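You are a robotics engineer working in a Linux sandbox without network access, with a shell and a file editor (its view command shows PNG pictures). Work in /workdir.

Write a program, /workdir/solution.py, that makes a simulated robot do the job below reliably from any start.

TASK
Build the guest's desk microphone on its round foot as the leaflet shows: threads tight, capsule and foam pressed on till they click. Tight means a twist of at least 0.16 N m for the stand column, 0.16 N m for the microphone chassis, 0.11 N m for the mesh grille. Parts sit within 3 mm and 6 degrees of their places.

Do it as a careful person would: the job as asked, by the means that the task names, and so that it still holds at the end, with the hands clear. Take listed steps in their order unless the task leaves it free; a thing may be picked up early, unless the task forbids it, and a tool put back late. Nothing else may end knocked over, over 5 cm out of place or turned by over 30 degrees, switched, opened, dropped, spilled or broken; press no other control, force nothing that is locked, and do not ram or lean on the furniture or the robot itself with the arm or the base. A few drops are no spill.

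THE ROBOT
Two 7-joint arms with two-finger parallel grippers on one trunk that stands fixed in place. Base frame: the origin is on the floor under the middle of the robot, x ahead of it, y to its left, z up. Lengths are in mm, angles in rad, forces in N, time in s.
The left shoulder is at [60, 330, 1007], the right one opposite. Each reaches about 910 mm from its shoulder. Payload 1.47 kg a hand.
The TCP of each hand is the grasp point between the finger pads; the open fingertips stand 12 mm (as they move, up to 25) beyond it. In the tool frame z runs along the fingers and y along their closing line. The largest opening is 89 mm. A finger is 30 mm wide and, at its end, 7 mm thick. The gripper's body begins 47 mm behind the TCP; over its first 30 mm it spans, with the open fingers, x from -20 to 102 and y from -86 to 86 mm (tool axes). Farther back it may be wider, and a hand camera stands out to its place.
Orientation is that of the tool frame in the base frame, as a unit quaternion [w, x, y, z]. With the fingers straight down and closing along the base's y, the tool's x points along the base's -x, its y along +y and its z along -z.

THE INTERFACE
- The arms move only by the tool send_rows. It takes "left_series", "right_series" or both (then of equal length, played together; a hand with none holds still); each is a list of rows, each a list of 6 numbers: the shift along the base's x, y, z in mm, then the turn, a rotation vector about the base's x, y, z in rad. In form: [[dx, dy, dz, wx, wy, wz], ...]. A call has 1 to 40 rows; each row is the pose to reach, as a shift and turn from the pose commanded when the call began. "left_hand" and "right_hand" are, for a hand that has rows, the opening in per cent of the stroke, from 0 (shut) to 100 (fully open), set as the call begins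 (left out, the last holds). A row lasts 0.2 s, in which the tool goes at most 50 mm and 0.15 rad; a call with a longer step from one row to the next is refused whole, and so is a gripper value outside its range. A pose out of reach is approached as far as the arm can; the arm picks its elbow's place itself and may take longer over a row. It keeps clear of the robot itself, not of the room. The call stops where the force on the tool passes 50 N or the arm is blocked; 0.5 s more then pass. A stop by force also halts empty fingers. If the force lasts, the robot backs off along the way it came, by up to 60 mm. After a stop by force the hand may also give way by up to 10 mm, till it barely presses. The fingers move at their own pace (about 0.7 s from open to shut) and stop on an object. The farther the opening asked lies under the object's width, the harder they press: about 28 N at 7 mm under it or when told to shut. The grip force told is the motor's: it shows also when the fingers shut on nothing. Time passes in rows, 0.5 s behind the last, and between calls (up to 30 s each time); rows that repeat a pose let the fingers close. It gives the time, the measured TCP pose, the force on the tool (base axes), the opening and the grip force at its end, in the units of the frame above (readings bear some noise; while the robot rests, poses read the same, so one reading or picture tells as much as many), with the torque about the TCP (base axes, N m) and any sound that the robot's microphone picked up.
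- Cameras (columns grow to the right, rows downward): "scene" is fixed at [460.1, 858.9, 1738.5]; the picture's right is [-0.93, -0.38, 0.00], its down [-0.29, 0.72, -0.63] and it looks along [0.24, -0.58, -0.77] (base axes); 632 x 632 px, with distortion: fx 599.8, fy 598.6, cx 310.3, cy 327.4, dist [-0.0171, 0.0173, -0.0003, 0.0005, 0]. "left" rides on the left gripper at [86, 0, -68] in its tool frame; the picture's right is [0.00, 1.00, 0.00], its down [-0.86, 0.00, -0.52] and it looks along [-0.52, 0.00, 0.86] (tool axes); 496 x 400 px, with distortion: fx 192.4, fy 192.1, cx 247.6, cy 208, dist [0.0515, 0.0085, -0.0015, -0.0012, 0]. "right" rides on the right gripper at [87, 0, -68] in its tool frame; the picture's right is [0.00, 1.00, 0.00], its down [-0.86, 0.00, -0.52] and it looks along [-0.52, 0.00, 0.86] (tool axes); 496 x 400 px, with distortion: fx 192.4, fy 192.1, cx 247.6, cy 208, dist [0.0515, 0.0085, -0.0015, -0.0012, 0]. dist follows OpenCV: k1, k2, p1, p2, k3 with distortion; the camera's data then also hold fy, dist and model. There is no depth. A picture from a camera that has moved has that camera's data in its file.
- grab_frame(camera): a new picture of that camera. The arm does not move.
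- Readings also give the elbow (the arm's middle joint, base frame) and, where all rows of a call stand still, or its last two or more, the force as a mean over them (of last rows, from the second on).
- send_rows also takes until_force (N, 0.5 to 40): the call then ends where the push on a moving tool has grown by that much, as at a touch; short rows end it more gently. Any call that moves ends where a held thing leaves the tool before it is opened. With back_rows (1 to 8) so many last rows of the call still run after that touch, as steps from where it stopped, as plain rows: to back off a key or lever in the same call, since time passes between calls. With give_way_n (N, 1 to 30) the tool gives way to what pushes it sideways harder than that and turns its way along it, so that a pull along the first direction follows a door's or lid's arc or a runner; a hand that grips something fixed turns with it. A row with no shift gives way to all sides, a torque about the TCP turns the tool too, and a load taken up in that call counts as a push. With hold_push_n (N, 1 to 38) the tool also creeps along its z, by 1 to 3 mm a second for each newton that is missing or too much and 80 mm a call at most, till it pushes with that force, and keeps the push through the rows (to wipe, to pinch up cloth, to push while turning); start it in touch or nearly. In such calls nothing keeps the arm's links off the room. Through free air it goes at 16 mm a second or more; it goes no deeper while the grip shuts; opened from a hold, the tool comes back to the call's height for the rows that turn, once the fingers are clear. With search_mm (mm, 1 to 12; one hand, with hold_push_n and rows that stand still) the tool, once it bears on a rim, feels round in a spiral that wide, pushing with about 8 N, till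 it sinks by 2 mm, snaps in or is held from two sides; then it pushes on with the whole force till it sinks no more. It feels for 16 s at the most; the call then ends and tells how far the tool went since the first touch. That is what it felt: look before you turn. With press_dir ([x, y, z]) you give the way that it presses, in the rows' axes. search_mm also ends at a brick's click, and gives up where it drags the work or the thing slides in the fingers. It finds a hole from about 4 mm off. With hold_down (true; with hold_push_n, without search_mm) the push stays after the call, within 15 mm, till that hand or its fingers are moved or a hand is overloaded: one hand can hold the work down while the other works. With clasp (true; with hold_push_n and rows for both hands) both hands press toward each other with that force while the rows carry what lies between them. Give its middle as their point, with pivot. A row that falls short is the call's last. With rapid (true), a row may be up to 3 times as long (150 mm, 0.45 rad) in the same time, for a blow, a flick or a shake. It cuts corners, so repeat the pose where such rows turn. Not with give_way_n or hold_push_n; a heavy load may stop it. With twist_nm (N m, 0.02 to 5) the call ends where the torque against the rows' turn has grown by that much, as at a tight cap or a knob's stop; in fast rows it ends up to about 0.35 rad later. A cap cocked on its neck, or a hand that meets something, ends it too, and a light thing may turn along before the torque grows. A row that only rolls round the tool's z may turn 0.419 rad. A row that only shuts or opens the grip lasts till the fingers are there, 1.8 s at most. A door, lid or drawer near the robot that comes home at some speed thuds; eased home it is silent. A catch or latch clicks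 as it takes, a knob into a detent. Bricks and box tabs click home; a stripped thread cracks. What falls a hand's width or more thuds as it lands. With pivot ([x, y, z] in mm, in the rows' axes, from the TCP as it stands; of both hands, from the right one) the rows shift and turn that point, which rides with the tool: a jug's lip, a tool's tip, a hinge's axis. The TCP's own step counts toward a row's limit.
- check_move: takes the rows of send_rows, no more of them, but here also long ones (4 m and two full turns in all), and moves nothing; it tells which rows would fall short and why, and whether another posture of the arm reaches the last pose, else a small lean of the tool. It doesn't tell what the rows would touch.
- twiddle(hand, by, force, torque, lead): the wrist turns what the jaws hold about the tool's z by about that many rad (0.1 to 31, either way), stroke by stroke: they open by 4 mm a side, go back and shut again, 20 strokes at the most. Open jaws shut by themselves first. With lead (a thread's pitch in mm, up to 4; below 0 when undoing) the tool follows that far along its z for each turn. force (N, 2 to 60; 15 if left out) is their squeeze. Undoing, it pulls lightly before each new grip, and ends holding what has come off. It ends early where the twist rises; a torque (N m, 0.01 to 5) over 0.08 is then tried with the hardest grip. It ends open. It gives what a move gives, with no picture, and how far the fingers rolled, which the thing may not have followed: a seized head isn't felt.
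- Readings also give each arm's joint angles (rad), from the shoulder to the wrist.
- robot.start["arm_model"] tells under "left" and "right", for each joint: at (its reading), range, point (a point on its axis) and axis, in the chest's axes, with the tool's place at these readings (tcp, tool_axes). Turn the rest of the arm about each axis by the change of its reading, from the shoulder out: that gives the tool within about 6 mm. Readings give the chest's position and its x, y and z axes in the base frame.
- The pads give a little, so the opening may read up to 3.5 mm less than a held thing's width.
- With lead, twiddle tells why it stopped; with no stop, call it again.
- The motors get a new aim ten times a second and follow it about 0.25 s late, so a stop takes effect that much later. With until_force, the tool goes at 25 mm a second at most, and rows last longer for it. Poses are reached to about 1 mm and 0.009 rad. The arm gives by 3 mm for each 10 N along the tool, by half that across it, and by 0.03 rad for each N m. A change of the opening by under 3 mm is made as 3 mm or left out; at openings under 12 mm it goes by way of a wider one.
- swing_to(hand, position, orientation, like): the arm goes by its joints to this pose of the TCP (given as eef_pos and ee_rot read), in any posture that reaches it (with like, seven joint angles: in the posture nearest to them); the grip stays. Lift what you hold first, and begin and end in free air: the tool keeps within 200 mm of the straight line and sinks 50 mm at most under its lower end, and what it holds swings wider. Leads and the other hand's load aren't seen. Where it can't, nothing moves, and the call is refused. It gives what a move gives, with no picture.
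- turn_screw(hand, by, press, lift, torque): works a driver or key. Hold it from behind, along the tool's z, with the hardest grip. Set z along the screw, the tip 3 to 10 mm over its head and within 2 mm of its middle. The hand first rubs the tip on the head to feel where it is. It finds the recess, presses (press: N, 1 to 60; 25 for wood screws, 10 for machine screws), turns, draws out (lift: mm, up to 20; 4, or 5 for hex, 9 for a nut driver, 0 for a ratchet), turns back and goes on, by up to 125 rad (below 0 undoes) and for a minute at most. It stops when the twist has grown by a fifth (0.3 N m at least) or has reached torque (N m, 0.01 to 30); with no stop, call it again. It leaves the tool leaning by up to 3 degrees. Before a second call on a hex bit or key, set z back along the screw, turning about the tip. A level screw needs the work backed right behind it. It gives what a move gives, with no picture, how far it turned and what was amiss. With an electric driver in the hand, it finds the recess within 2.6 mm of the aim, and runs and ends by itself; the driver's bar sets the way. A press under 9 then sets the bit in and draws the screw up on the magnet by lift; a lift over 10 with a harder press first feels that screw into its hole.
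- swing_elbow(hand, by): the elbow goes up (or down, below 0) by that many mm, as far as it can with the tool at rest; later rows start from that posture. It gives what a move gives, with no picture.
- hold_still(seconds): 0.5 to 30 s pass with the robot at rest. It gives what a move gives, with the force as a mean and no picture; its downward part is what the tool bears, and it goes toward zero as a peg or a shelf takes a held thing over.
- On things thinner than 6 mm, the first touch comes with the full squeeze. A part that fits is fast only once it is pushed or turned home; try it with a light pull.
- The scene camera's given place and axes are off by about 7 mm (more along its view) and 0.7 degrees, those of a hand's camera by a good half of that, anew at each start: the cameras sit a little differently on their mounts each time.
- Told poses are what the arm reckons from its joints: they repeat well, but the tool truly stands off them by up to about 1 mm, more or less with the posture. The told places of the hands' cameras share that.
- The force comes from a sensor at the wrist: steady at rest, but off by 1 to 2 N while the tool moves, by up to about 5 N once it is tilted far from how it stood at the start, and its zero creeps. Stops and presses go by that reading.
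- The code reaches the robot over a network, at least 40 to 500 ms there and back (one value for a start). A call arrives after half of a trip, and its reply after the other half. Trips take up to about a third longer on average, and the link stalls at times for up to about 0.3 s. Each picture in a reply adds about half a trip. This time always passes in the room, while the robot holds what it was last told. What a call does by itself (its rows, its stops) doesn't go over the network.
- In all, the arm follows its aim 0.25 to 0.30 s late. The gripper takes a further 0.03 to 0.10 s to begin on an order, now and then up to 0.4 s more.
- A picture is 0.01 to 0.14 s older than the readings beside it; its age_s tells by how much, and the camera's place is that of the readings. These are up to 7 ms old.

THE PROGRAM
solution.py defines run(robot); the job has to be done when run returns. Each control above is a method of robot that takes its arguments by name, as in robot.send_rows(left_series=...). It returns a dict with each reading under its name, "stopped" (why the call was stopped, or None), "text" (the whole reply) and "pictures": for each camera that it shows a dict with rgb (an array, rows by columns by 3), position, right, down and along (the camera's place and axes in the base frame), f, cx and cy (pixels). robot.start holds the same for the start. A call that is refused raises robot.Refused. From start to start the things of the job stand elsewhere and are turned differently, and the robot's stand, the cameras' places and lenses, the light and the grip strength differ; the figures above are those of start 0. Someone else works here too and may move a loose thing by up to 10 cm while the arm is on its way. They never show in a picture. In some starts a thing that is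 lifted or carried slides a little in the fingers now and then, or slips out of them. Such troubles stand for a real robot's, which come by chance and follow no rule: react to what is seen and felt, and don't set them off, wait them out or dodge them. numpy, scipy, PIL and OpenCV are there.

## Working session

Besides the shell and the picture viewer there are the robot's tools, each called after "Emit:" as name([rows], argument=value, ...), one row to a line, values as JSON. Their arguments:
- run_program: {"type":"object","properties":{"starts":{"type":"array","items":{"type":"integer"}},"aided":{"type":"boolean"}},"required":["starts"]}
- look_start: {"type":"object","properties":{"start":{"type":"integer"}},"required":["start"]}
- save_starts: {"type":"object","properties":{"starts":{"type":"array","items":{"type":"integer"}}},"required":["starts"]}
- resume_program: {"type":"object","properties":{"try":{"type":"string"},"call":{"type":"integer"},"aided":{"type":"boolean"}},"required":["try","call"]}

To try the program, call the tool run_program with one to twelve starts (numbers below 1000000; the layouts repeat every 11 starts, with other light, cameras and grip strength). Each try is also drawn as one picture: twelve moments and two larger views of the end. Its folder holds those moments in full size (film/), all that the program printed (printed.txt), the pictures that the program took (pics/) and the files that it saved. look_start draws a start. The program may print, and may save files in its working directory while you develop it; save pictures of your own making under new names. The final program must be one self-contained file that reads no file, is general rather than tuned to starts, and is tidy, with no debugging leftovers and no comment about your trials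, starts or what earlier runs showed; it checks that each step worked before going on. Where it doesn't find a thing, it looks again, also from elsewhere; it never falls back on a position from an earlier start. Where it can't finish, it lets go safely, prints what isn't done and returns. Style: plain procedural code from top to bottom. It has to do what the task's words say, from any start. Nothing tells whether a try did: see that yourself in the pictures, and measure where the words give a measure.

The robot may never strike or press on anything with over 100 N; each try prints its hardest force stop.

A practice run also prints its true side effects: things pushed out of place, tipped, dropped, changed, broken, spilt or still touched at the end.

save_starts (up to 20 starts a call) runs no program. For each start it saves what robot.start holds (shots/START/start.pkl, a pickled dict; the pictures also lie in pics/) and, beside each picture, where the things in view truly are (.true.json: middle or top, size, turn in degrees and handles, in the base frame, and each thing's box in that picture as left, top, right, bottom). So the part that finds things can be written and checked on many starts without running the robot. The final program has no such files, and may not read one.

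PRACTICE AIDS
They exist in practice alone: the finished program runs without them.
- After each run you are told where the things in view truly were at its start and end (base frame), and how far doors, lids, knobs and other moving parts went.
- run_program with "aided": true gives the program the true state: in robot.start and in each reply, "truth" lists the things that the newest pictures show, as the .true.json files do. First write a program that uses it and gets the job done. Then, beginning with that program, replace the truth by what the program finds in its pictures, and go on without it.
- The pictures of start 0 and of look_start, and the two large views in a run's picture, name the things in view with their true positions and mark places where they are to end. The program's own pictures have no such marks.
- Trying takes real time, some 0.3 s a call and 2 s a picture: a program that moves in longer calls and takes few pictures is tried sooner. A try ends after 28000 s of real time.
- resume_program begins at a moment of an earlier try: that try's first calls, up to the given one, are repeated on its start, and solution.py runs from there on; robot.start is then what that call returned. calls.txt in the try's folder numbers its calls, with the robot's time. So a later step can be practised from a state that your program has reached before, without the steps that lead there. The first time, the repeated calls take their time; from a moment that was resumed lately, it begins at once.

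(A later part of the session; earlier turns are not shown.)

```bash
cd /workdir; cat src/s.py
```

```text
# Getting ready

FINDING_ORDER = 'ring cube mount screen column foam sleeve capsule board grille chassis'.split()
SEEN = .1


def unfold(hand):
    """Raises the hand and brings the arm into its working posture."""
    x, y, z, yaw, _ = pose(hand)
    move(hand, [min(x, 430), y, max(z, 1060), yaw, 0], 89)
    turn = np.roll(Rotation.from_matrix(tool_axes(0, .35)).as_quat(), 1)
    state['reply'] = state['robot'].swing_to(hand=hand, position=[500., 370. * SIDE[hand], 1060.],
                                             orientation=turn.tolist(), like=[0, -.4, 0, 2., 0, 1.9, 0])


def overview(hand, attempt):
    """Pictures of the hand's half of the desk from above, from other spots at each attempt."""
    views = []
    for x, y, pitch in (500, 380, .55), (400, 250, .75), (590, 270, .5), (560, 80, .55):
        move(hand, [x - 25 * attempt, (y + 30 * attempt) * SIDE[hand], 1035, 0, pitch], 89)
        views.append(picture(hand))
    return views


def map_parts(hand, views):
    """Finds the hand's parts on and round its tray, and tells whether it found them all."""
    turn, origin = state['trays'][hand]
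    names = [name for name in FINDING_ORDER if PART[name]['hand'] == hand and name not in state['built']]
    for name in names:
        state['loose'][name] = None
        for spots in level_grid(156, 106, 4), level_grid(280, 200, 5):
            score, place = find_part(views, name, spots @ turn.T + origin)
            if score > SEEN:
                state['loose'][name] = place
                break
    return all(state['loose'][name] for name in names)


def survey(hand):
    """Finds the hand's tray, its parts and the foot."""
    for attempt in range(3):
        views = overview(hand, attempt)
        tray = find_tray(views, hand)
        if not tray:
            continue
        floor = FILLING['tray'] @ tray[0].T + tray[1]
        white = np.median(np.vstack([sample(view['smooth'], project(view, floor[in_sight(view, floor)])) for view in views]), 0)
        state['white'][hand] = white / white.mean()
        state['mount'][hand][:3] += camera(views[0])[0] @ UP * (DESK - tray[1][2])
        state['trays'][hand] = (tray[0], np.r_[tray[1][:2], DESK])
        state['far'] = max(origin[0] for _, origin in state['trays'].values()) + 135
        state['foot'] = find_foot(views[2:], [660, 0], 180) or state['foot']
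        if map_parts(hand, views) and state['foot']:
            return views
    raise Trouble('the foot, the %s tray or one of its parts is not to be seen' % hand)


def work_spot():
    """The spot straight in front of the foot at which both hands reach over the whole microphone."""
    spot = state['foot'][1][:2].copy()
    while not all(reachable(hand, [*spot, z, outward(hand, spot), 0]) for hand, z in (('left', 950), ('right', 1035))):
        spot[0] -= 2
    return spot


def draw_foot_near(hand):
    """Slides the bare foot into reach by its stud."""
    for _ in range(4):
        stud, yaw = state['foot'][1], outward(hand, state['foot'][1])
        if stud[0] - work_spot()[0] < 7:
            return
        pitch = next((p for p in (0, .15, .3, .45) if reachable(hand, [*stud[:2], 840, yaw, p])), .6)
        hold = np.r_[stud + (36 + 12 * pitch) * UP - 12 * tool_axes(yaw, pitch)[:, 2], yaw, pitch]
        travel(hand, moved(hold, 45 * UP), 50)
        state['foot'] = find_foot([picture(hand)], stud, 110) or state['foot']
        shift = state['foot'][1] - stud
        if np.linalg.norm(shift) < 12:
            move(hand, [moved(hold, shift + 35 * UP), moved(hold, shift)], step=10, until_force=8)
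            grip(hand, 0)
            start = tcp(hand)
            if width(hand) > 4:
                nudge(hand, [work_spot()[0] - state['foot'][1][0] - 4, 0, 0], 10)
            grip(hand, 50)
            state['foot'] = (state['foot'][0], state['foot'][1] + (tcp(hand) - start) * [1, 1, 0])
            nudge(hand, 45 * UP)
    raise Trouble('the foot did not come into reach')


def calibrate(hand):
    """Measures how the camera sits on the hand by looking at the bare foot from all round."""
    for _ in range(3):
        spot = state['foot'][1]
        above = np.r_[spot[:2], 960, outward(hand, spot), 0]
        travel(hand, above, 80)
        views = [picture(hand)]
        state['foot'] = find_foot(views, spot, 110) or state['foot']
        if np.linalg.norm(state['foot'][1] - spot) > 20:
            draw_foot_near(hand)
            continue
        for shift, turn in (-130, 0), (0, 2.1), (0, -4.2), (120, 0):
            if shift:
                nudge(hand, shift * UP, 40)
            else:
                roll(hand, turn)
            views.append(picture(hand))
        place = fit_mount(views, SHAPE['foot'], state['foot'], things('foot'))
        if agreement(views, SHAPE['foot'], place, things('foot'))[0] > .5:
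            state['foot'] = place
            return
    raise Trouble('the %s camera does not show the foot clearly' % hand)


# Picking up

def held_place(hand):
    turn, origin = state['held']['place']
    return axes(hand) @ turn, tcp(hand) + axes(hand) @ origin


def plan_grip(hand, name):
    """The gripping pose for a standing part that has most room and least tilt."""
    part, place, plans = PART[name], state['loose'][name], []
    yaws = np.arange(-3.2, 3.3, .2)
    if name in PERIOD:
        yaws = heading(place) + np.pi / 2 * (name == 'chassis') + PERIOD[name] * np.arange(-4, 5)
    for yaw in yaws:
        for pitch in 0, .15, -.15, .3, -.3, .45:
            lean = tool_axes(yaw, pitch)[:, 2] + UP
            hold = np.r_[place[1] + place[0][:, 2] * (part['grip'] + 10 * abs(pitch)) - 12 * lean, yaw, pitch]
            top = moved(hold, 55 * UP)
            if reachable(hand, top):
                room = min(25, clearance([hold] + between(hold, top, 14, 1), hand_spheres(max(part['clear'], part['held'])), name))
                awkward = name in PERIOD and abs(yaw - outward(hand, state['foot'][1])) > 2.45
                plans.append((room - 3 * abs(yaw - pose(hand)[3]) - 60 * abs(pitch) - 8 * awkward, hold))
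    if not plans:
        raise Trouble('it stands out of reach')
    return max(plans, key=lambda plan: plan[0])[1]


def approach(hand, name):
    """Looks at the part from beside and above it, until it is where it was thought to be; gives the gripping pose."""
    part = PART[name]
    rise = (part['height'] + 38 - part['grip']) * UP
    for _ in range(4):
        expected, hold = state['loose'][name], plan_grip(hand, name)
        sides = [moved(hold, rise + 25 * UP + tool_axes(hold[3]) @ [x, y, 0]) for x in (0, -30) for y in (40, -40)]
        aside = max(sides, key=lambda p: min(25, clearance([p], hand_spheres(part['clear']))) + 100 * reachable(hand, p))
        views = []
        for goal in aside, moved(hold, rise):
            travel(hand, goal, part['clear'])
            views.append(picture(hand))
            score, place = find_part(views, name, level_grid(120, 120, 3) + expected[1])
            if score < SEEN:
                raise Trouble('it is no longer where it was seen')
            state['loose'][name] = place
            if np.linalg.norm(place[1] - expected[1]) > 12:
                break
        else:
            if name == 'board' or fit_score(views[1:], name, place, things(name)) > .6 * score:
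                spin = wrap(heading(place) - heading(expected), PERIOD[name]) if name in PERIOD else 0
                return hold + np.r_[place[1] - expected[1] + (place[0] - expected[0])[:, 2] * part['grip'], spin, 0]
    raise Trouble('it does not stay in one place')


def settle(hand, spot, offset=(0, 0, 0), near=.9):
    """Brings a point of the tool over the spot, against the arm's stickiness."""
    for gain in 1, .5, .5:
        error = (spot - tcp(hand) - axes(hand) @ offset) * [1, 1, 0]
        if np.linalg.norm(error) < near:
            break
        nudge(hand, error * gain * (1 - .3 / np.linalg.norm(error)))


def take_hold(hand, name, place):
    """Shuts the fingers on the part at this place. The mount is held from inside, and the foam lightly."""
    part = PART[name]
    grip(hand, part['held'] if name in ('mount', 'foam') else 0)
    if not max(part['held'] - 4.5, 1) < width(hand) < part['held'] + 3:
        raise Trouble('the fingers did not close on it')
    spin = wrap(heading(place) - pose(hand)[3]) if name in PERIOD else 0
    if name != 'mount':
        spin -= wrap(spin, np.pi / 2)
    state['held'] = dict(name=name, hand=hand, source=pose(hand), place=(
        tool_axes(0, pose(hand)[4]).T @ turned(spin * UP), (place[1] - tcp(hand)) @ axes(hand) * [1, 0, 1]))
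    state['loose'][name] = None


def look_at_held(hand, view):
    """Follows a part that has slid or turned in the fingers."""
    name, place, others = state['held']['name'], held_place(hand), things()
    slides = level_grid(4, 14, .5)[:, [0, 2, 1]] * [name != 'board', 0, 1]
    shifts, spins = slides @ axes(hand).T, (0, -.05, .05, -.1, .1) if name in ('cube', 'mount') else [0]
    places = [shifted(place, turn=spin * UP) for spin in spins]
    scores = np.array([agreement([view], SHAPE[name], p, others, shifts) + .3 * coverage([view], name, p, others, shifts)
                       - np.abs(slides) @ [.02, 0, .004] - .2 * abs(spin) for p, spin in zip(places, spins)])
    which, where = np.unravel_index(scores.argmax(), scores.shape)
    freedom = np.abs(place[0].T @ axes(hand)) @ [.3 * (name != 'board'), .2 * (name == 'mount'), 3]
    turn, origin = refine([view], SHAPE[name], (places[which][0], place[1] + shifts[where]),
                          [*freedom, 0, 0, .03 * any(spins)], others, (2, 1.5, 1.5))
    state['held']['place'] = axes(hand).T @ turn, (origin - tcp(hand)) @ axes(hand)


def pick_up(hand, name):
    hold = approach(hand, name)
    move(hand, np.r_[hold[:2], tcp(hand)[2] - 8, hold[3:]])
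    if move(hand, hold, step=5, until_force=6) and tcp(hand)[2] > hold[2] + 3:
        raise Trouble('the fingers met something on the way down')
    settle(hand, hold[:3])
    take_hold(hand, name, state['loose'][name])
    nudge(hand, 48 * UP, 10)


# Fitting

TIGHT = dict(column=.16, chassis=.16, grille=.11)
THREAD_TURN = 6 * np.pi
# Tightening the chassis carries it, and the mount under it, this far beyond whole turns.
LEAD = dict(mount=.07, chassis=.3)


def look_at_work(views, *occluders):
    """Finds the foot anew, with what is fixed on it."""
    rigid = [name for name in state['built'] if name in ('ring', 'column', 'chassis', 'capsule', 'grille')]
    solids = SHAPE['foot'] + [dict(solid, at=solid['at'] + (PART[name]['seat'] - DESK) * UP) for name in rigid for solid in SHAPE[name]]
    others = things('foot', *rigid) + list(occluders)
    for shifts in level_grid(5, 5, 1), level_grid(110, 110, 2.5):
        shift = shifts[agreement(views, solids, state['foot'], others, shifts).argmax()]
        place = refine(views, solids, (state['foot'][0], state['foot'][1] + shift), [2, 2, 0, 0, 0, .01], others)
        if agreement(views, solids, place, others)[0] > .3:
            state['foot'] = place
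            return
    raise Trouble('the foot is not to be seen')


def placing_pose(hand, level):
    """The pose that holds the part over its seat, rightly turned, with its underside at this level."""
    name, (turn, origin), (yaw, pitch) = state['held']['name'], state['held']['place'], pose(hand)[3:]
    target, pitch = seat(name), np.arctan2(turn[0, 2], -turn[2, 2])
    ahead = outward(hand, target[1])
    if name in PERIOD:
        wanted = heading(target) + LEAD.get(name, 0)
        yaw += wrap(wanted - heading(held_place(hand)), PERIOD[name])
        yaw -= PERIOD[name] * np.sign(yaw - ahead) * (abs(yaw - ahead) > 2.6)
    else:
        yaw = ahead + np.clip(yaw - ahead, -1, 1 if abs(pitch) > .05 else 2.4)
    return np.r_[np.r_[target[1][:2], level] - tool_axes(yaw, pitch) @ origin, yaw, pitch]


def bring_over(hand, name):
    """Carries the part over its seat and lines it up by what the camera shows of both."""
    level = max(PART[name]['mouth'], 884 * ('mount' in state['built'])) + 16
    travel(hand, placing_pose(hand, level))
    for _ in range(3):
        view = picture(hand)
        look_at_held(hand, view)
        look_at_work([view], (SHAPE[name], held_place(hand)))
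        goal = placing_pose(hand, level)
        near = np.linalg.norm(goal[:2] - tcp(hand)[:2]) < 4
        move(hand, goal, step=20)
        if near:
            break


def lower(hand, name):
    """Lowers the part until it rests; where it meets a rim, feels round for the way in."""
    part, spot = PART[name], seat(name)[1]
    probes = [(0, 0, 0)] * 2 + [(r * np.cos(a), r * np.sin(a), 0) for r, count in ((1.1, 6), (2.3, 10))
                                for a in pose(hand)[3] + np.arange(count) * (np.pi + 2 * np.pi / count * (count % 4 == 0))]
    move(hand, placing_pose(hand, part['mouth'] + 4), step=5, until_force=4)
    for probe in probes:
        settle(hand, spot + probe, state['held']['place'][1], .5)
        for level, step in (part['touch'] + 6, 4), (part['touch'] - 5 * (name != 'board'), 1.5):
            depth = held_place(hand)[1][2] - level
            if depth > 0 and nudge(hand, -depth * UP, step, until_force=4):
                break
        if held_place(hand)[1][2] > part['entered'] and name != 'screen' and not any(probe):
            look_at_held(hand, picture(hand))
        if held_place(hand)[1][2] <= part['entered']:
            return
        nudge(hand, 5 * UP)
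    raise Trouble('it does not go into its place')


def let_go(hand):
    name, state['held'] = state['held']['name'], None
    grip(hand, PART[name]['clear'])


def regrip(hand, name, back):
    """Takes a new grip on a part that sits on its thread, with the wrist turned back."""
    state['held'] = None
    grip(hand, PART[name]['held'] + 14)
    roll(hand, back)
    settle(hand, seat(name)[1])
    grip(hand, 0)
    if abs(width(hand) - PART[name]['held']) > 4:
        raise Trouble('the fingers lost it on the thread')


def screw_down(hand, name):
    """Runs the part down its thread in long strokes, then tightens it in small steps."""
    ahead = outward(hand, seat(name)[1])
    if abs(pose(hand)[4]) > .03:
        let_go(hand)
        move(hand, np.r_[seat(name)[1][:2], PART[name]['touch'] + PART[name]['grip'], pose(hand)[3], 0])
        regrip(hand, name, 0)

    def room(needed):
        """Makes room for the wrist to turn on; the chassis can be gripped anew only after half a turn."""
        if pose(hand)[3] - needed < ahead - 2.6:
            regrip(hand, name, np.pi if name == 'chassis' else ahead + 2.4 - pose(hand)[3])
        return pose(hand)[3] - ahead + 2.6

    left = THREAD_TURN - .25
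    while left > .05:
        stroke = min(left, room(min(left, 1)))
        if roll(hand, -stroke, .17 * stroke, twist_nm=.2):
            break
        left -= stroke
    room(1)
    grip(hand, PART[name]['held'] + 10)
    zero = np.mean([send(hand, [np.zeros(6)])[hand + '_torque'][2] for _ in range(6)])
    grip(hand, 0)
    felt = [0.] * 8
    for _ in range(150):
        room(.1)
        roll(hand, -.08 if max(felt[-2:]) < .05 else -.025)
        felt.append(state['reply'][hand + '_torque'][2] - zero)
        if np.mean(felt[-3:]) > TIGHT[name] + .07 or np.mean(felt[-8:]) > TIGHT[name] + .045:
            grip(hand, PART[name]['clear'])
            return
    raise Trouble('the thread does not tighten')


def press(hand, limit):
    """Presses straight down, a little harder each time, until it clicks."""
    zero, depth = state['reply'][hand + '_ft_force'][2], 0
    while not state['clicked'] and depth < 30 and state['reply'][hand + '_ft_force'][2] - zero < limit:
        nudge(hand, -2 * UP, 1)
        depth += 2
    nudge(hand, max(0, state['reply'][hand + '_ft_force'][2] - zero) / 1.5 * UP)


def rise_from(hand, name):
    """Takes the empty fingers up over the work."""
    top = max(PART[n]['seat'] + PART[n]['height'] for n in state['built'] + [name])
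    nudge(hand, max(10, top + 36 - tcp(hand)[2]) * UP)


def press_home(hand, name):
    """Presses on the top of a part that has not clicked yet, or has come out of its click."""
    top = seat(name)[1] + PART[name]['height'] * UP
    for _ in range(2):
        if not state['clicked']:
            travel(hand, np.r_[top + 38 * UP, heading(state['foot']) + np.pi, 0], 12)
            nudge(hand, -28 * UP, 2, until_force=3)
            press(hand, 32)
            rise_from(hand, name)
    if not state['clicked']:
        raise Trouble('the %s did not click' % name)


def seen_in_seat(hand, name):
    """How far over its seat the part is seen, and how far turned from it."""
    views, others = [picture(hand)], things(name)
    look_at_work(views, (SHAPE[name], seat(name)))
    places = [shifted(seat(name), turn=spin * UP) for spin in (np.arange(-.4, .41, .05) if name in PERIOD else [0])]
    place = best_place(views, name, places, np.outer(np.arange(-1, 25), UP), others)
    place = refine(views, SHAPE[name], place, [.5, .5, 2, 0, 0, .05 * (name in PERIOD)], others)
    return place[1][2] - PART[name]['seat'], wrap(heading(place) - heading(seat(name))), fit_score(views, name, place, others)


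def fit_part(hand, name):
    pick_up(hand, name)
    bring_over(hand, name)
    state['clicked'] = False
    lower(hand, name)
    if name in TIGHT:
        screw_down(hand, name)
        if name == 'chassis':
            state['spin']['chassis'] = state['spin']['board'] = wrap(pose(hand)[3] + np.pi / 2 - heading(state['foot']), np.pi)
    else:
        if name == 'capsule':
            press(hand, 32)
        let_go(hand)
    rise_from(hand, name)
    if name in ('capsule', 'foam'):
        press_home(hand, name)
    seen_in_seat(hand, name)


# The pop screen

SCREEN_PITCH = .45


def pick_up_screen(hand):
    """Pinches the top of the disc, so that the screen hangs straight."""
    for _ in range(3):
        expected, views = state['loose']['screen'], []
        for x, y, z, yaw, pitch in (-100, 110, 230, -.6, .65), (-100, 15, 255, 0, .55):
            travel(hand, np.r_[expected[1] + [x, y, z], yaw, pitch], 60)
            views.append(picture(hand))
        score, place = find_part(views, 'screen', level_grid(120, 120, 3) + expected[1])
        if score < SEEN:
            raise Trouble('it is no longer where it was seen')
        state['loose']['screen'] = place
        if np.linalg.norm(place[1] - expected[1]) < 15:
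            break
    yaw = wrap(heading(place) + np.pi / 2, np.pi)
    along = tool_axes(yaw, SCREEN_PITCH)[:, 2]
    hold = np.r_[place[1] + 190 * (.7 * UP + .3 * place[0][:, 2]) - 31 * along, yaw, SCREEN_PITCH]
    move(hand, moved(hold, -50 * along), 40)
    if move(hand, hold, step=5, until_force=5):
        raise Trouble('the fingers met something on the way down')
    take_hold(hand, 'screen', place)
    nudge(hand, 55 * UP, 5)


def look_at_plug(hand, other):
    """The holding hand cannot see the plug, so the other one looks at it and at the socket from two sides."""
    views, place = [], held_place(hand)
    state['loose']['screen'] = place
    for yaw in sorted((.95, 2.15), key=lambda a: abs(a - pose(other)[3])):
        travel(other, np.r_[seat('screen')[1] + turned(yaw * UP) @ [-125, 0, 70], yaw, .7], 89)
        views.append(picture(other))
    state['loose']['screen'] = None
    look_at_work(views, (SHAPE['screen'], place))
    disc = place[1] + 200 * place[0][:, 2]
    shifts = np.vstack([level_grid(20, 20, 1) + z * UP for z in range(-9, 10)])
    plug = place[1] + shifts[agreement(views, SHAPE['screen'][:2], place, things(), shifts).argmax()]
    swing = turned(np.cross(place[0][:, 2], disc - plug) / 200)
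    turn, origin = refine(views, SHAPE['screen'], (swing @ place[0], plug), [2, 2, 2, .01, .01, .02], things())
    state['held']['place'] = axes(hand).T @ turn, (origin - tcp(hand)) @ axes(hand)


def fit_screen(hand, other):
    pick_up_screen(hand)
    goal, turn = placing_pose(hand, PART['screen']['mouth'] + 17), state['foot'][0]
    move(hand, [moved(goal, turn @ shift) for shift in ((-115, 88, 0), (-20, 88, 0), (12, 60, 0), (6, 0, 0))], step=15)
    for _ in range(3):
        look_at_plug(hand, other)
        goal = placing_pose(hand, PART['screen']['mouth'] + 10)
        near = np.linalg.norm((held_place(hand)[1] - seat('screen')[1])[:2]) < 3
        move(hand, goal, step=5)
        if near:
            break
    lower(hand, 'screen')
    let_go(hand)
    nudge(hand, -60 * axes(hand)[:, 2])
    seen_in_seat(other, 'screen')


# The whole job

def push_foot_back(home):
    """Slides the finished microphone back to where the foot stood, with two fingertips on its rim."""
    spot = state['foot'][1]
    hand = 'right' if spot[1] > -10 else 'left'
    behind = np.r_[spot + [-112, 0, 27.5], -np.pi * SIDE[hand], -.35]
    travel(hand, moved(behind, [-30, 0, 40]), 60)
    move(hand, behind, step=10)
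    nudge(hand, [home[0] - spot[0] + 22, 0, 0], 5, until_force=30)
    nudge(hand, [-40, 0, 10])
    withdraw(hand)


def recover(hand, name):
    """Puts back what is still held, and looks over the desk anew."""
    if state['held']:
        source = state['held']['source']
        nudge(hand, max(0, PART[name]['mouth'] + 16 - held_place(hand)[1][2]) * UP)
        travel(hand, moved(source, 48 * UP))
        move(hand, moved(source, -5 * UP), step=4, until_force=4)
    state['held'] = None
    grip(hand, PART[name]['clear'])
    nudge(hand, 60 * UP)
    withdraw(hand)
    unfold(hand)
    for attempt in range(3):
        if map_parts(hand, overview(hand, attempt)):
            return
    raise Trouble('the %s is not to be seen standing' % name)


def build():
    for hand in SIDE:
        unfold(hand)
    views = {'left': survey('left')}
    withdraw('left')
    views['right'] = survey('right')
    home = state['foot'][1]
    draw_foot_near('right')
    calibrate('right')
    withdraw('right')
    calibrate('left')
    for hand in SIDE:
        map_parts(hand, views[hand])
    working = 'left'
    for name, part in PART.items():
        if part['hand'] != working:
            withdraw(working)
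            working = part['hand']
        for attempt in range(5):
            try:
                if name == 'screen':
                    fit_screen('left', 'right')
                else:
                    fit_part(working, name)
                state['built'].append(name)
                break
            except Trouble as trouble:
                print('The %s: %s.' % (name, trouble))
                recover(working, name)
        else:
            raise Trouble('the %s could not be fitted' % name)
    withdraw('left')
    press_home('right', 'foam')
    withdraw('right')
    if home[0] - state['foot'][1][0] > 15:
        push_foot_back(home)


def run(robot):
    state.update(robot=robot, reply=robot.start, foot=None, trays={}, loose={}, built=[], held=None, far=2000., spin={},
                 clicked=False, mount={hand: np.zeros(6) for hand in SIDE}, white={hand: np.ones(3) for hand in SIDE})
    try:
        build()
        print('The microphone is built.')
    except (Trouble, robot.Refused) as trouble:
        print('Stopped: %s. Not fitted: %s.' % (trouble, ', '.join(name for name in PART if name not in state['built']) or 'nothing'))
```

```bash
cd /workdir; cat src/v.py src/f.py src/d.py
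```

```text
# Seeing

def picture(hand):
    view = dict(state['robot'].grab_frame(camera=hand)['pictures'][hand])
    view.update(hand=hand, tcp=tcp(hand), axes=axes(hand), width=width(hand))
    return prepare(view)


def prepare(view):
    view['smooth'] = cv2.GaussianBlur(np.float32(view['rgb']), (0, 0), .8)
    slope = np.stack([cv2.Scharr(view['smooth'], -1, *d, scale=1 / 32) for d in ((1, 0), (0, 1))], -1)
    size = np.linalg.norm(slope, axis=-1)
    slope = np.take_along_axis(slope, size.argmax(-1)[..., None, None], 2)[:, :, 0]
    view['slope'] = slope / (size.max(-1)[..., None] + 3)
    half, tip = view['width'] / 2, fingertip(view['width'])
    view['fingers'] = [block((-24, -54, -100), (24, 54, -45))]
    for side in (1, -1):
        view['fingers'] += [block((-16, side * (half - 1), -47), (16, side * (half + 15), tip + 1)),
                            block((-20, side * (half + 5), -80), (20, side * (half + 50), -12))]
    return view


def camera(view):
    """The camera's axes (as rows) and place, with the measured error of its mount taken out."""
    error = state['mount'][view['hand']]
    told = np.array([view['right'], view['down'], view['along']], float)
    return turned(error[3:]) @ told, view['position'] + error[:3] @ told


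def project(view, points):
    turn, place = camera(view)
    x, y, depth = np.moveaxis((points - place) @ turn.T, -1, 0)
    x, y = np.where(depth > 5, [x, y] / np.maximum(depth, 5), 3).clip(-3, 3)
    k1, k2, p1, p2, k3 = view['dist']
    r = x * x + y * y
    gain = 1 + r * (k1 + r * (k2 + r * k3))
    gain = np.where(r < 4, gain, 3)
    u = x * gain + 2 * p1 * x * y + p2 * (r + 2 * x * x)
    v = y * gain + p1 * (r + 2 * y * y) + 2 * p2 * x * y
    return np.stack([u * view['f'] + view['cx'], v * view['fy'] + view['cy']], -1)


def sample(image, pixels):
    flat = np.float32(pixels).reshape(-1, 2)
    grid = np.resize(flat, (len(flat) // 1000 + 1, 1000, 2))
    values = cv2.remap(image, grid, None, cv2.INTER_LINEAR).reshape(-1, *image.shape[2:])
    return values[:len(flat)].reshape(pixels.shape[:-1] + image.shape[2:])


def hidden(solids, points, eye):
    """Which points the solids hide from the eye."""
    blocked = np.zeros(len(points), bool)
    for solid in solids:
        start = (points - solid['at']) @ solid['turn']
        ray = (eye - points) @ solid['turn'] + 1e-9
        cuts = np.sort([(solid['low'] + .3 - start) / ray, (solid['high'] - .3 - start) / ray], 0)
        enter, leave = cuts[0].max(1).clip(0), cuts[1].min(1).clip(None, 1)
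        hit = enter < leave
        if 'radii' in solid:
            nearest = -(start * ray)[:, :2].sum(1) / (ray[:, :2] ** 2).sum(1)
            radii = [np.linalg.norm((start + ray * t[:, None])[:, :2], axis=1) for t in (nearest.clip(enter, leave), enter, leave)]
            hit &= (radii[0] < min(solid['radii']) - .3) & (np.maximum(radii[1], radii[2]) > solid['bore'] + .3)
        blocked |= hit
    return blocked


def outline(solids, eye, spacing=2.):
    """Points on the edges and contours that the eye sees, with their directions."""
    points, ways, circles = [], [], set()
    for solid in solids:
        low, high, lines, curves = solid['low'], solid['high'], [], []
        if 'radii' in solid:
            (below, above), bore = solid['radii'], solid['bore']
            for radius, level in (below, low[2]), (above, high[2]), (bore, low[2]), (bore, high[2]):
                if (radius, level + solid['at'][2]) in circles:
                    continue
                circles.add((radius, level + solid['at'][2]))
                angle = np.linspace(0, 2 * np.pi, int(2 * np.pi * radius / spacing), endpoint=False)
                c, s, zero = np.cos(angle), np.sin(angle), 0 * angle
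                curves.append((np.c_[radius * c, radius * s, zero + level], np.c_[-s, c, zero]))
            x, y, z = (eye - solid['at']) @ solid['turn']
            cosine = (below + (above - below) * (z - low[2]) / (high[2] - low[2])) / (np.hypot(x, y) + 1e-9)
            for angle in np.arctan2(y, x) + np.arccos(cosine) * np.array([1, -1]) if abs(cosine) < 1 else ():
                out = np.array([np.cos(angle), np.sin(angle)])
                lines.append((np.r_[below * out, low[2]], np.r_[above * out, high[2]]))
        else:
            corners = [np.where([k & 1, k & 2, k & 4], high, low) for k in range(8)]
            lines = [(corners[k], corners[k | bit]) for k in range(8) for bit in (1, 2, 4) if not k & bit]
        for a, b in lines:
            length = np.linalg.norm(b - a)
            steps = np.arange(spacing / 2, length, spacing)[:, None]
            curves.append((a + (b - a) * steps / length, (b - a) / length + 0 * steps))
        points += [p @ solid['turn'].T + solid['at'] for p, _ in curves]
        ways += [w @ solid['turn'].T for _, w in curves]
    points, ways = np.vstack(points), np.vstack(ways)
    seen = ~hidden(solids, points, eye)
    return points[seen], ways[seen]


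def in_sight(view, points, others=()):
    eye, pixels = camera(view)[1], project(view, points)
    seen = ((pixels > 4) & (pixels < np.array(view['rgb'].shape[1::-1]) - 5)).all(-1)
    for solids, (turn, origin) in [(view['fingers'], (view['axes'], view['tcp'])), *others]:
        seen &= ~hidden(solids, (points - origin) @ turn, (eye - origin) @ turn)
    return seen


def edges(view, solids, place, others=()):
    """The visible edge points of a thing in its own axes, and the normals of their pictures."""
    turn, origin = place
    eye = (camera(view)[1] - origin) @ turn
    points, ways = outline(solids, eye, np.linalg.norm(eye) / 100)
    seen = in_sight(view, points @ turn.T + origin, others)
    points, ways = points[seen], ways[seen]
    along = project(view, (points + ways * .5) @ turn.T + origin) - project(view, points @ turn.T + origin)
    return points, along[:, ::-1] * [1, -1] / (np.linalg.norm(along, axis=1, keepdims=True) + 1e-9)


def support(view, solids, place, shifts, others=()):
    """For each shift of the thing, the sum of the picture's agreement with its edges; and the number of edge points."""
    points, normals = edges(view, solids, place, others)
    slope = sample(view['slope'], project(view, points @ place[0].T + place[1] + shifts[:, None]))
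    agreement = np.abs((slope * normals).sum(-1)) - np.abs(slope[..., 0] * normals[:, 1] - slope[..., 1] * normals[:, 0])
    return agreement.sum(-1), len(points)


def nearest_edges(view, pixels, normals, reach):
    """The strongest edge on each normal, as an offset in pixels and a weight."""
    steps = np.arange(-reach - 1, reach + 1.1, .5)
    profile = sample(view['smooth'], pixels[:, None] + normals[:, None] * steps[:, None])
    rise = np.linalg.norm(profile[:, 2:] - profile[:, :-2], axis=-1)
    rise = cv2.blur(rise, (3, 1))
    peaks = (rise[:, 1:-1] >= rise[:, :-2]) & (rise[:, 1:-1] > rise[:, 2:])
    best = (rise[:, 1:-1] * peaks * np.exp(-.5 * (steps[2:-2] / reach) ** 2)).argmax(1)
    a, b, c = (rise[np.arange(len(best)), best + k] for k in range(3))
    offset = steps[best + 2] + (.25 * (c - a) / (2 * b - a - c + 1e-6)).clip(-.5, .5)
    return offset, peaks.any(1) * b ** 2 / (b ** 2 + 100)


def normal_equations(view, solids, place, reach, others=()):
    """Least squares of one picture's edges for the thing's place and the camera's mount."""
    points, normals = edges(view, solids, place, others)
    if len(points) < 5:
        return np.zeros((12, 12)), np.zeros(12)
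    pixels = project(view, points @ place[0].T + place[1])
    offset, weight = nearest_edges(view, pixels, normals, reach)
    slopes, mount = [], state['mount'][view['hand']]
    for change in np.diag([.1, .1, .1, .001, .001, .001] * 2):
        turn, origin = shifted(place, change[:3], change[3:6])
        state['mount'][view['hand']] = mount + change[6:]
        slopes.append(((project(view, points @ turn.T + origin) - pixels) * normals).sum(1) / change.sum())
    state['mount'][view['hand']] = mount
    slopes = np.array(slopes)
    weight = weight / (1 + (offset / (.35 * reach)) ** 2)
    return slopes * weight @ slopes.T, slopes * weight @ offset


def refine(views, solids, place, freedom, others=(), reaches=(3, 3, 2, 2, 1.5, 1.5)):
    """Fits a thing's edges to the pictures; freedom is how far it may shift and turn in its own axes."""
    stiffness, total = 1 / np.maximum(freedom, 1e-6) ** 2, np.zeros(6)
    for reach in reaches:
        sums = [normal_equations(view, solids, place, reach, others) for view in views]
        change = np.linalg.solve(sum(s[0][:6, :6] for s in sums) + np.diag(stiffness), sum(s[1][:6] for s in sums) - stiffness * total)
        place, total = shifted(place, change[:3], change[3:]), total + change
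    return place


def agreement(views, solids, place, others=(), shifts=np.zeros((1, 3))):
    sums = [support(view, solids, place, shifts, others) for view in views]
    return sum(s[0] for s in sums) / (sum(s[1] for s in sums) + 10)


def level_grid(span_x, span_y, step):
    x, y = np.mgrid[-(span_x // step):span_x // step + 1, -(span_y // step):span_y // step + 1] * step
    return np.c_[x.ravel(), y.ravel(), np.zeros(x.size)]


def fit_mount(views, solids, place, others=()):
    """Finds how the camera sits on its hand, and the foot's place, from pictures of the foot at several poses."""
    hand = views[0]['hand']
    state['mount'][hand] = np.zeros(6)
    shifts = np.vstack([level_grid(21, 21, 1.5) + z * UP for z in np.arange(-12, 12.1, 2)])
    seen = [shifts[np.hstack([agreement([view], solids, place, others, some) for some in np.split(shifts, 13)]).argmax()] for view in views]
    rows = [np.c_[np.eye(3)[:, :2], -camera(view)[0].T] for view in views]
    rough = np.linalg.lstsq(np.vstack(rows), np.hstack(seen), rcond=None)[0]
    place, total = (place[0], place[1] + np.r_[rough[:2], 0]), np.r_[np.zeros(6), rough[2:], np.zeros(3)]
    stiffness = 1 / np.array([50, 50, .1, 1e-6, 1e-6, .3, 3, 3, 3, .004, .004, .004]) ** 2
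    for reach in (3, 3, 2, 2, 2, 1.5, 1.5, 1.5):
        state['mount'][hand] = total[6:]
        sums = [normal_equations(view, solids, place, reach, others) for view in views]
        change = np.linalg.solve(sum(s[0] for s in sums) + np.diag(stiffness), sum(s[1] for s in sums) - stiffness * total)
        place, total = shifted(place, change[:3], change[3:6]), total + change
    state['mount'][hand] = total[6:]
    return place


# Finding

def filling(solids, count=70):
    """Points spread evenly through the solids."""
    points = []
    for solid in solids:
        reach = max(solid.get('radii', [1e3]))
        low, high = np.maximum(solid['low'], [-reach, -reach, -1e3]), np.minimum(solid['high'], [reach, reach, 1e3])
        inner = np.random.default_rng(0).uniform(low, high, (int(np.prod(high - low) ** .67) + 5, 3))
        if 'radii' in solid:
            radius = np.hypot(inner[:, 0], inner[:, 1])
            inner = inner[(radius < reach) & (radius >= solid['bore'])]
        points.append(inner @ solid['turn'].T + solid['at'])
    points = np.vstack(points)
    return points[np.linspace(0, len(points) - 1, count).astype(int)]


# The piece of each thing that has its look; hues as middle, spread and least saturation; the turn after which
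# a part that is not round looks the same.
LOOK = dict(SHAPE, cube=[drum(26, 33, 36, bore=14)], mount=CORDS, capsule=SHAPE['capsule'][1:],
            screen=[drum(4, 24, 46), drum(1, 46, 100)])
FILLING = {name: filling(solids) for name, solids in LOOK.items()}
HUE = dict(ring=(20, 11, .5), cube=(172, 18, .25), board=(135, 28, .25), sleeve=(221, 14, .45), capsule=(48, 13, .3), foam=(0, 10, .55))
PERIOD = dict(cube=np.pi / 2, mount=np.pi / 2, chassis=np.pi, board=np.pi, screen=np.pi)
# The board and the screen lean in the slots that hold them on their trays.
LEAN = dict(board=(.05, 0, 0), screen=(0, .03, 0))


def likeness(view, name):
    """For each pixel, from 0 to 1, whether it has the look of that thing."""
    if name not in view:
        rgb = view['smooth'] / state['white'][view['hand']]
        grey = rgb.mean(-1) / np.percentile(rgb.mean(-1), 92)
        hue, saturation, _ = cv2.split(cv2.cvtColor(np.float32(rgb), cv2.COLOR_RGB2HSV))
        if name in HUE:
            middle, spread, least = HUE[name]
            like = (np.abs(wrap(hue - middle, 360)) < spread) & (saturation > least)
        elif name == 'tray':
            like = (grey > .7) & (saturation < .2)
        elif name == 'mount':
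            like = cv2.morphologyEx(rgb @ [2, -1, -1] / (rgb.sum(-1) + 50), cv2.MORPH_TOPHAT, np.ones((11, 11))) * 12 - .3
        elif name == 'socket':
            like = ((.55 - grey) * 5) * (saturation < .35)
        elif name == 'screen':
            like = (cv2.morphologyEx(grey, cv2.MORPH_BLACKHAT, np.ones((17, 17))) * 5 - .2) * (saturation < .35) * (grey < .55)
        elif name == 'grille':
            pits = cv2.morphologyEx(grey, cv2.MORPH_BLACKHAT, np.ones((7, 7)))
            like = cv2.blur(np.float32((pits > .05) & (saturation < .2)), (7, 7)) * 3
        else:
            soft = cv2.GaussianBlur(rgb, (0, 0), 1.2)
            warmth = 1.5 * (soft @ [1, 1, -2]) / (soft.sum(-1) + 50)
            like = ((warmth - .008) * 50) * (saturation < .22) * (grey > .3)
        view[name] = np.float32(like).clip(0, 1)
    return view[name]


def coverage(views, name, place, others=(), shifts=np.zeros((1, 3))):
    """For each shift of the thing, how much of it lies on pixels that have its look."""
    points, total, count = FILLING[name] @ place[0].T + place[1], np.zeros(len(shifts)), 3
    for view in views:
        seen = points[in_sight(view, points, others)]
        total, count = total + sample(likeness(view, name), project(view, seen + shifts[:, None])).sum(-1), count + len(seen)
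    return total / count


def best_place(views, name, places, shifts, others=()):
    scores = np.array([agreement(views, SHAPE[name], place, others, shifts) + .6 * coverage(views, name, place, others, shifts)
                       for place in places])
    which, where = np.unravel_index(scores.argmax(), scores.shape)
    return places[which][0], places[which][1] + shifts[where]


def fit_score(views, name, place, others=()):
    return agreement(views, SHAPE[name], place, others)[0] * coverage(views, name, place, others)[0]


def peaks(spots, heat, count):
    found, heat = [], heat.copy()
    least = max(.5 * heat.max(), .05)
    while len(found) < count and heat.max() > least:
        found.append(spots[heat.argmax()])
        heat[np.linalg.norm(spots - found[-1], axis=1) < 25] = -1
    return found


def find_tray(views, hand):
    """A tray is a light oblong with a darker desk all round it."""
    spots = level_grid(160, 200, 8) + [620, 300 * SIDE[hand], DESK + 4]
    border = np.array([(x, y, 0) for x in np.linspace(-1, 1, 9) for y in np.linspace(-1, 1, 7) if max(abs(x), abs(y)) == 1])
    best = (-np.inf, None)
    for yaw in np.radians(np.arange(-114, -65, 4)):
        inner, outer = ([sample(likeness(view, 'tray'), project(view, spots[:, None] + (border * size) @ turned((0, 0, yaw)).T))
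                         for view in views] for size in ((150, 100, 0), (170, 120, 0)))
        heat = np.mean(inner, (0, 2)) - np.mean(outer, (0, 2))
        if heat.max() > best[0]:
            best = (heat.max(), standing(*spots[heat.argmax(), :2], yaw, DESK))
    places = [shifted(best[1], z * UP, a * UP) for z in (-8, -4, 0, 4, 8) for a in (-.04, -.02, 0, .02, .04)]
    place = refine(views, SHAPE['tray'], best_place(views, 'tray', places, level_grid(10, 10, 2.5)), [5, 5, 5, 0, 0, .05])
    return place if best[0] > .25 else None


def floor_at(spot):
    for turn, origin in state['trays'].values():
        if (np.abs((spot - origin) @ turn)[:2] < (160, 110)).all():
            return TRAY
    return FOOT_TOP if state['foot'] and np.linalg.norm((state['foot'][1] - spot)[:2]) < 75 else DESK


def find_foot(views, middle, span):
    """The foot's place, looked for within span of the middle."""
    disc, shifts, place = SHAPE['foot'][:2], level_grid(span, span, 3), standing(*middle[:2], 0, DESK)
    shift = shifts[np.hstack([agreement(views, disc, place, (), some) for some in np.array_split(shifts, 10)]).argmax()]
    place = refine(views, disc, shifted(place, shift), [3, 3, 2, 0, 0, 0])
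    places = [shifted(place, turn=a * UP) for a in np.radians(np.arange(0, 360, 2))]
    place = max(places, key=lambda p: agreement(views, SHAPE['foot'][3:], p)[0]
                + np.mean([sample(likeness(view, 'socket'), project(view, p[1] + p[0] @ [60, 0, 32])) for view in views]))
    place = refine(views, SHAPE['foot'], place, [3, 3, 2, 0, 0, .1])
    return (place[0], np.r_[place[1][:2], DESK]) if agreement(views, SHAPE['foot'], place)[0] > .35 else None


def find_part(views, name, spots):
    """How well a standing part fits near these spots, and its best place there."""
    others = things(name) + [([drum(2000, 0, 15)], standing(0, 0))] * (name == 'board')
    spots = np.c_[spots[:, :2], np.full(len(spots), TRAY)]
    for solids, place in things(name, 'foot'):
        spots = spots[np.min([distance(solids, place, spots + z * UP) for z in (5, 35)], 0) > 5]
    weights = [in_sight(view, spots + FILLING[name].mean(0), others) for view in views]
    heat = sum(weight * sample(likeness(view, name), project(view, spots[:, None] + FILLING[name][::2])).mean(-1)
               for view, weight in zip(views, weights)) / (np.sum(weights, 0) + .2)
    lean = np.array(LEAN.get(name, (0, 0, 0)))
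    best = (0., None)
    for spot in peaks(spots, heat, 3):
        places = [shifted(standing(*spot[:2], yaw, floor_at(spot)), turn=side * lean)
                  for yaw in np.arange(0, PERIOD.get(name, .1), .131) for side in ((-1, 0, 1) if name in LEAN else [0])]
        place = best_place(views, name, places, level_grid(12, 12, 2), others)
        place = best_place(views, name, [place], level_grid(5, 5, .7), others)
        place = refine(views, SHAPE[name], place, [2, 2, .3, *(lean[:2] + lean.max()) / 2, .1 * (name in PERIOD)], others)
        best = max(best, (fit_score(views, name, place, others), place), key=lambda found: found[0])
    return best


# ---- debug wrapper (not part of the final program)
import pickle, time, copy, traceback, sys
np.set_printoptions(precision=1, suppress=True, linewidth=250)
SH, TR, LOG, SNAP, NC = [], {}, [], {}, [0]
HELP = True
def _log(*a): LOG.append('%4d %5.0f ' % (NC[0], state['reply']['time_s']) + ' '.join(str(round(x, 2)) if isinstance(x, float) else str(x) for x in a))
def _truth(r):
    for t in r.get('truth') or []:
        n = t['name'].split()[-1]; TR['foam' if n == 'windscreen' else n] = t
def _st(): return copy.deepcopy({k: v for k, v in state.items() if k not in ('robot', 'reply')})
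def _t(n):
    if n not in TR or 'foot' not in TR: return ''
    t, f = TR[n], TR['foot']
    return '<%s %d %d z%d y%d t%d>' % (n, t['centre'][0] - f['centre'][0] * (n != 'foot'), t['centre'][1] - f['centre'][1] * (n != 'foot'), t['foot_top_z'][0], t['yaw'], t['tilt'])
def _err(n, pl):
    if pl is None or n not in TR: return np.full(4, np.nan)
    t = TR[n]; c = pl[1] + pl[0][:, 2] * (PART[n]['height'] / 2 if n in PART else 22)
    return np.r_[c - t['centre'], np.degrees(wrap(heading(pl) - np.radians(t['yaw']), PERIOD.get(n, 2 * np.pi))) if n in PERIOD or n == 'foot' else 0]
class Proxy:
    def __init__(self, robot): self.r, self.start, self.Refused = robot, robot.start, robot.Refused; _truth(robot.start)
    def __getattr__(self, k):
        def call(**kw):
            r = getattr(self.r, k)(**kw); NC[0] += 1; _truth(r)
            if k != 'grab_frame':
                h = kw.get('hand') or ('left' if 'left_series' in kw else 'right')
                ex = [l[:40] if 'changed by as much' in l else l[:200] for l in r['text'].split('\n') if not l.startswith(('time_s', 'left_', 'right_', 'chest', 'left joints', 'right joints'))]
                names = [f.name for f in traceback.extract_stack()[:-1] if f.name not in ('w', 'send', 'run', 'build', '<module>', '_run_code', '_run_module_as_main')][-3:]
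                n = state['held']['name'] if state['held'] else state.get('doing')
                _log('   .', '/'.join(names), h[0], len(kw.get(h + '_series', [])), np.array(r[h + '_eef_pos']), 'F', np.array(r[h + '_ft_force']), r[h + '_torque'][2], 'w', r[h + '_grip_width'], 'q', np.array(r[h + '_joint angles'][4:]), _t(n), _t('mount') + _t('column') if n == 'chassis' and 'screw_down' in names and len(kw[h + '_series']) == 1 else '', ex or '')
            return r
        return call
def _wrap(name, after=None, before=None):
    f = globals()[name]
    def w(*a, **k):
        if before: before(*a)
        r = f(*a, **k)
        o = after(r, *a) if after else None
        return r if o is None else o
    globals()[name] = w
def _pic(v, h):
    p = {k: x for k, x in v.items() if k not in ('smooth', 'slope', 'fingers')}; p['rgb'] = cv2.imencode('.png', p['rgb'])[1]
    names = [f.name for f in traceback.extract_stack()[:-1] if f.name not in ('w', '_pic')]
    SH.append(dict(p, tag=names[-1], call=NC[0], truth=dict(TR), state=_st())); v['n'] = len(SH) - 1
def _fp(r, views, n, spots):
    e = _err(n, r[1]); bad = not np.linalg.norm(e[:3]) < (12 if len(views) > 2 else 3) or abs(e[3]) > 6 or r[0] < SEEN
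    _log('find', n, [v['n'] for v in views], float(r[0]), e, 'BAD' if bad and n in TR else '')
    if bad and HELP and n in TR and TR[n]['tilt'] < 5: return 1., standing(*TR[n]['centre'][:2], np.radians(TR[n]['yaw']), TR[n]['foot_top_z'][0])
def _begin(h, n='screen'):
    n = n if n in PART else 'screen'; state['doing'] = n; SNAP[NC[0]] = _st(); _log('=====', n)
_wrap('picture', _pic); _wrap('find_part', _fp)
_wrap('find_foot', lambda r, v, *a: _log('foot', [x['n'] for x in v], _err('foot', r)))
_wrap('calibrate', lambda r, h: _log('cal', h, state['mount'][h][:3], _err('foot', state['foot']), _t('foot')))
_wrap('look_at_work', lambda r, v, *a: _log('work', [x['n'] for x in v], state['foot'][1], _err('foot', state['foot'])))
_wrap('take_hold', lambda r, h, n, p: _log('hold', n, width(h), pose(h)[3:], state['held']['place'][1], _err(n, held_place(h))))
_wrap('look_at_held', lambda r, h, v: _log('held', v['n'], state['held']['place'][1], _err(state['held']['name'], held_place(h))))
_wrap('look_at_plug', lambda r, h, o: _log('plug', state['held']['place'][1], held_place(h)[1] - seat('screen')[1], held_place(h)[0][:2, 2] * 57.3, _err('screen', held_place(h))))
_wrap('lower', lambda r, h, n: _log('lowered', held_place(h)[1] - seat(n)[1], _t(n), state['clicked']))
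_wrap('seen_in_seat', lambda r, h, n: _log('seated', len(SH) - 1, np.array(r) * [1, 57.3, 100], _t(n), state['clicked']))
_wrap('fit_part', None, _begin); _wrap('fit_screen', None, _begin)
_wrap('recover', None, lambda h, n: _log('TROUBLE', n, sys.exc_info()[1], _t(n)))
_run = run
def run(robot):
    try: _run(Proxy(robot))
    except Exception: LOG.append(traceback.format_exc()); print('crash')
    finally:
        _log('end', *[_t(n) for n in ['foot', *PART]], 'cpu', round(time.process_time()))
        pickle.dump(SH, open('shots.pkl', 'wb')); pickle.dump(SNAP, open('snap.pkl', 'wb')); open('log.txt', 'w').write('\n'.join(LOG) + '\n')
```

```bash
cd /workdir; cat w/x4.py; cat w/dv.py; cat w/ed.py; cat w/sm.sh; cat w/lib.py | head -80
```

```text
def bear(hand, zero, push):
    for _ in range(4):
        miss = push - (state['reply'][hand + '_ft_force'][2] - zero)
        if abs(miss) < 2: break
        nudge(hand, -miss / 2.5 * UP)
CFG = {}
def screw_down(hand, name):
    ahead = outward(hand, seat(name)[1])
    if abs(pose(hand)[4]) > .03:
        _log('NOTE pitched'); let_go(hand); move(hand, np.r_[seat(name)[1][:2], PART[name]['touch'] + PART[name]['grip'], pose(hand)[3], 0]); regrip(hand, name, 0)
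    def room(needed):
        if pose(hand)[3] - needed < ahead - 2.6:
            regrip(hand, name, np.pi if name == 'chassis' else ahead + 2.2 - pose(hand)[3])
        return pose(hand)[3] - ahead + 2.6
    below = dict(column='foot', chassis='column', grille='chassis')[name]
    rel = lambda: TR[below]['yaw'] - TR[name]['yaw']
    r0, b0, m0 = rel(), TR[below]['yaw'], TR[dict(column='ring', chassis='mount', grille='sleeve')[name]]['yaw']
    if CFG['push']: bear(hand, -1, CFG['push'])
    left = THREAD_TURN - .6
    while left > .05:
        stroke = min(left, room(min(left, 1)))
        roll(hand, -stroke, .2 * stroke); left -= stroke
    room(2)
    grip(hand, PART[name]['held'] + 10); [grip(hand, None) for _ in range(3)]; fz = state['reply'][hand + '_ft_force'][2]
    grip(hand, 0); bear(hand, fz, 8)
    lim = .27 if name == 'column' else .48
    for sign, count in (1, 70), (-1, 24), (1, 40):
        felt = [0.] * 8; o = []
        for k in range(count):
            roll(hand, -.03 * sign); felt.append(state['reply'][hand + '_torque'][2])
            o.append('%d:%d' % (wrap(rel() - r0, 360), 100 * felt[-1]) + ('(%d,%d)' % (b0 - TR[below]['yaw'], m0 - TR[dict(column='ring', chassis='mount', grille='sleeve')[name]]['yaw']) if k % 6 == 5 else ''))
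            if np.mean(felt[-2:]) > lim: break
        _log('NOTE', name, sign, *o)
    grip(hand, PART[name]['clear'])
def build():
    for hand in SIDE: unfold(hand)
    views = {'left': survey('left')}; withdraw('left'); views['right'] = survey('right')
    under, CFG['push'] = {534: (1, 0), 576: (0, 0), 635: (1, 6), 614: (0, 6)}[int(round(TR['ring']['centre'][0]))]
    _log('NOTE', under, CFG)
    draw_foot_near('right'); calibrate('right'); withdraw('right'); calibrate('left')
    for hand in SIDE: map_parts(hand, views[hand])
    for name in ('ring column mount chassis sleeve grille' if under else 'column chassis').split():
        if name == 'chassis': withdraw('left')
        for _ in range(2):
            try: fit_part(PART[name]['hand'], name); state['built'].append(name); break
            except Trouble as e: _log('NOTE', e); recover(PART[name]['hand'], name)
from lib import *
import sys, time, copy
np.set_printoptions(precision=2,suppress=True,linewidth=200)
for f in ('m','v','f','s'): exec(open(f'/workdir/src/{f}.py').read())
OLD=['015_start24']+[f'016_start{i}' for i in (22,23,25,26,27,28,29,30,31,32)]
def runs(*pre): return [os.path.basename(d) for p in pre for d in sorted(glob.glob(f'/workdir/runs/{p}*')) if os.path.exists(d+'/shots.pkl')]
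def reset(): state.update(mount={h:np.zeros(6) for h in SIDE},white={h:np.ones(3) for h in SIDE},trays={},foot=None,loose={},built=[],held=None,far=2000.,spin={})
reset()
def use(p): state.update(copy.deepcopy(p['state'])); return prepare(p)
def tplace(p,n):
    t=p['truth'][n]; return standing(*t['centre'][:2],np.radians(t['yaw']),t['foot_top_z'][0])
def err(p,n,pl):
    if pl is None or n not in p['truth']: return np.full(4,np.nan)
    t=p['truth'][n]; c=pl[1]+pl[0][:,2]*(PART[n]['height']/2 if n in PART else 22)
    return np.r_[c-t['centre'],np.degrees(wrap(heading(pl)-np.radians(t['yaw']),PERIOD.get(n,2*np.pi))) if n in PERIOD or n=='foot' else 0]
def draw(p,items,half=60,s=3,c=None):
    P=[project(p,edges(p,SHAPE[n] if isinstance(n,str) else n,pl)[0]@pl[0].T+pl[1]) for n,pl in items if pl]
    if c is None: c=((P[0].min(0)+P[0].max(0))/2) if len(P[0]) else np.array([248,200])
    M=np.array([[s,0,-(c[0]-half)*s],[0,s,-(c[1]-half)*s]],float)
    im=cv2.warpAffine(p['rgb'],M,(int(2*half*s),int(2*half*s)),flags=cv2.INTER_CUBIC)
    for q in np.vstack(P):
        u,v=np.round(M@[*q,1]).astype(int)
        if 0<=u<im.shape[1] and 0<=v<im.shape[0]: im[v:v+2,u:u+2]=(255,0,255)
    return im
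def ed(f,*pairs):
    f='/workdir/src/'+f+'.py'; s=open(f).read()
    for a,b in zip(pairs[::2],pairs[1::2]):
        assert s.count(a)==1,(s.count(a),a)
        s=s.replace(a,b)
    open(f,'w').write(s)
def fn(f,name,new):
    import re
    f='/workdir/src/'+f+'.py'; s=open(f).read()
    m=re.search(r'^def %s\(.*?(?=^\n\n\S|\Z)'%name,s,re.S|re.M); assert m,name
    open(f,'w').write(s[:m.start()]+(new.strip('\n')+'\n'+s[m.end():] if new else s[m.end()+2:]))
for d in /workdir/runs/$1*; do echo "--- $(basename $d)"; grep -E "BAD|TROUBLE|Traceback|Error|NOTE" $d/log.txt | cut -c1-150 | awk '{k=$3 $4 $5 $6; if (c[k]++<2) print}'; grep -E "^ *[0-9]+ +[0-9]+ end" $d/log.txt | sed 's/ t0>/>/g; s/ 0 0 / /g; s/[<>]//g; s/\(ring\|sleeve\|capsule\|grille\|foam\)\([^y]*\) y-\?[0-9]*/\1\2/g'; done
import numpy as np, cv2, pickle, json, glob, os
from scipy.spatial.transform import Rotation as Rot
def K(p): return np.array([[p['f'],0,p['cx']],[0,p.get('fy',p['f']),p['cy']],[0,0,1.]])
def Rc(p): return np.array([p['right'],p['down'],p['along']],float)
def proj(p,X):
    X=np.atleast_2d(np.asarray(X,float)); c=(X-np.asarray(p['position']))@Rc(p).T
    x=c[:,0]/c[:,2]; y=c[:,1]/c[:,2]; k1,k2,p1,p2,k3=p['dist']; r=x*x+y*y
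    s=1+k1*r+k2*r*r+k3*r**3
    u=x*s+2*p1*x*y+p2*(r+2*x*x); v=y*s+p1*(r+2*y*y)+2*p2*x*y
    return np.c_[u*p['f']+p['cx'],v*p['fy']+p['cy']]
def ray(p,uv):
    uv=np.asarray(uv,float).reshape(-1,1,2)
    n=cv2.undistortPointsIter(uv,K(p),np.asarray(p['dist'],float),None,None,(3,50,1e-9)).reshape(-1,2)
    d=np.c_[n,np.ones(len(n))]@Rc(p); return d/np.linalg.norm(d,axis=1,keepdims=True)
def onz(p,uv,z):
    d=ray(p,uv); o=np.asarray(p['position'],float); return o+d*((z-o[2])/d[:,2])[:,None]
def tri(obs):
    A=np.zeros((3,3));b=np.zeros(3)
    for p,uv in obs:
        d=ray(p,uv)[0]; M=np.eye(3)-np.outer(d,d); A+=M; b+=M@np.asarray(p['position'])
    return np.linalg.solve(A,b)
def start(i): return pickle.load(open(f'/workdir/shots/{i}/start.pkl','rb'))
def loadpic(f):
    p=json.load(open(f[:-4]+'.json')); p['rgb']=cv2.imread(f)[:,:,::-1].copy()
    for k in ('position','right','down','along','dist'): p[k]=np.array(p[k],float)
    return p
def shots(run):
    S=pickle.load(open(glob.glob(f'/workdir/runs/{run}*/shots.pkl')[0] if '/' not in run else run,'rb'))
    for p in S: p['rgb']=cv2.imdecode(p['rgb'],1)
    return S
def sheet(ims,n=3,f='/workdir/w/a.png',s=1.0):
    ims=[cv2.resize(i[:,:,::-1],None,fx=s,fy=s,interpolation=cv2.INTER_CUBIC) for i in ims]
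    n=min(n,len(ims))
    while len(ims)%n: ims.append(ims[0]*0)
    cv2.imwrite(f,np.vstack([np.hstack(ims[i:i+n]) for i in range(0,len(ims),n)]))
```

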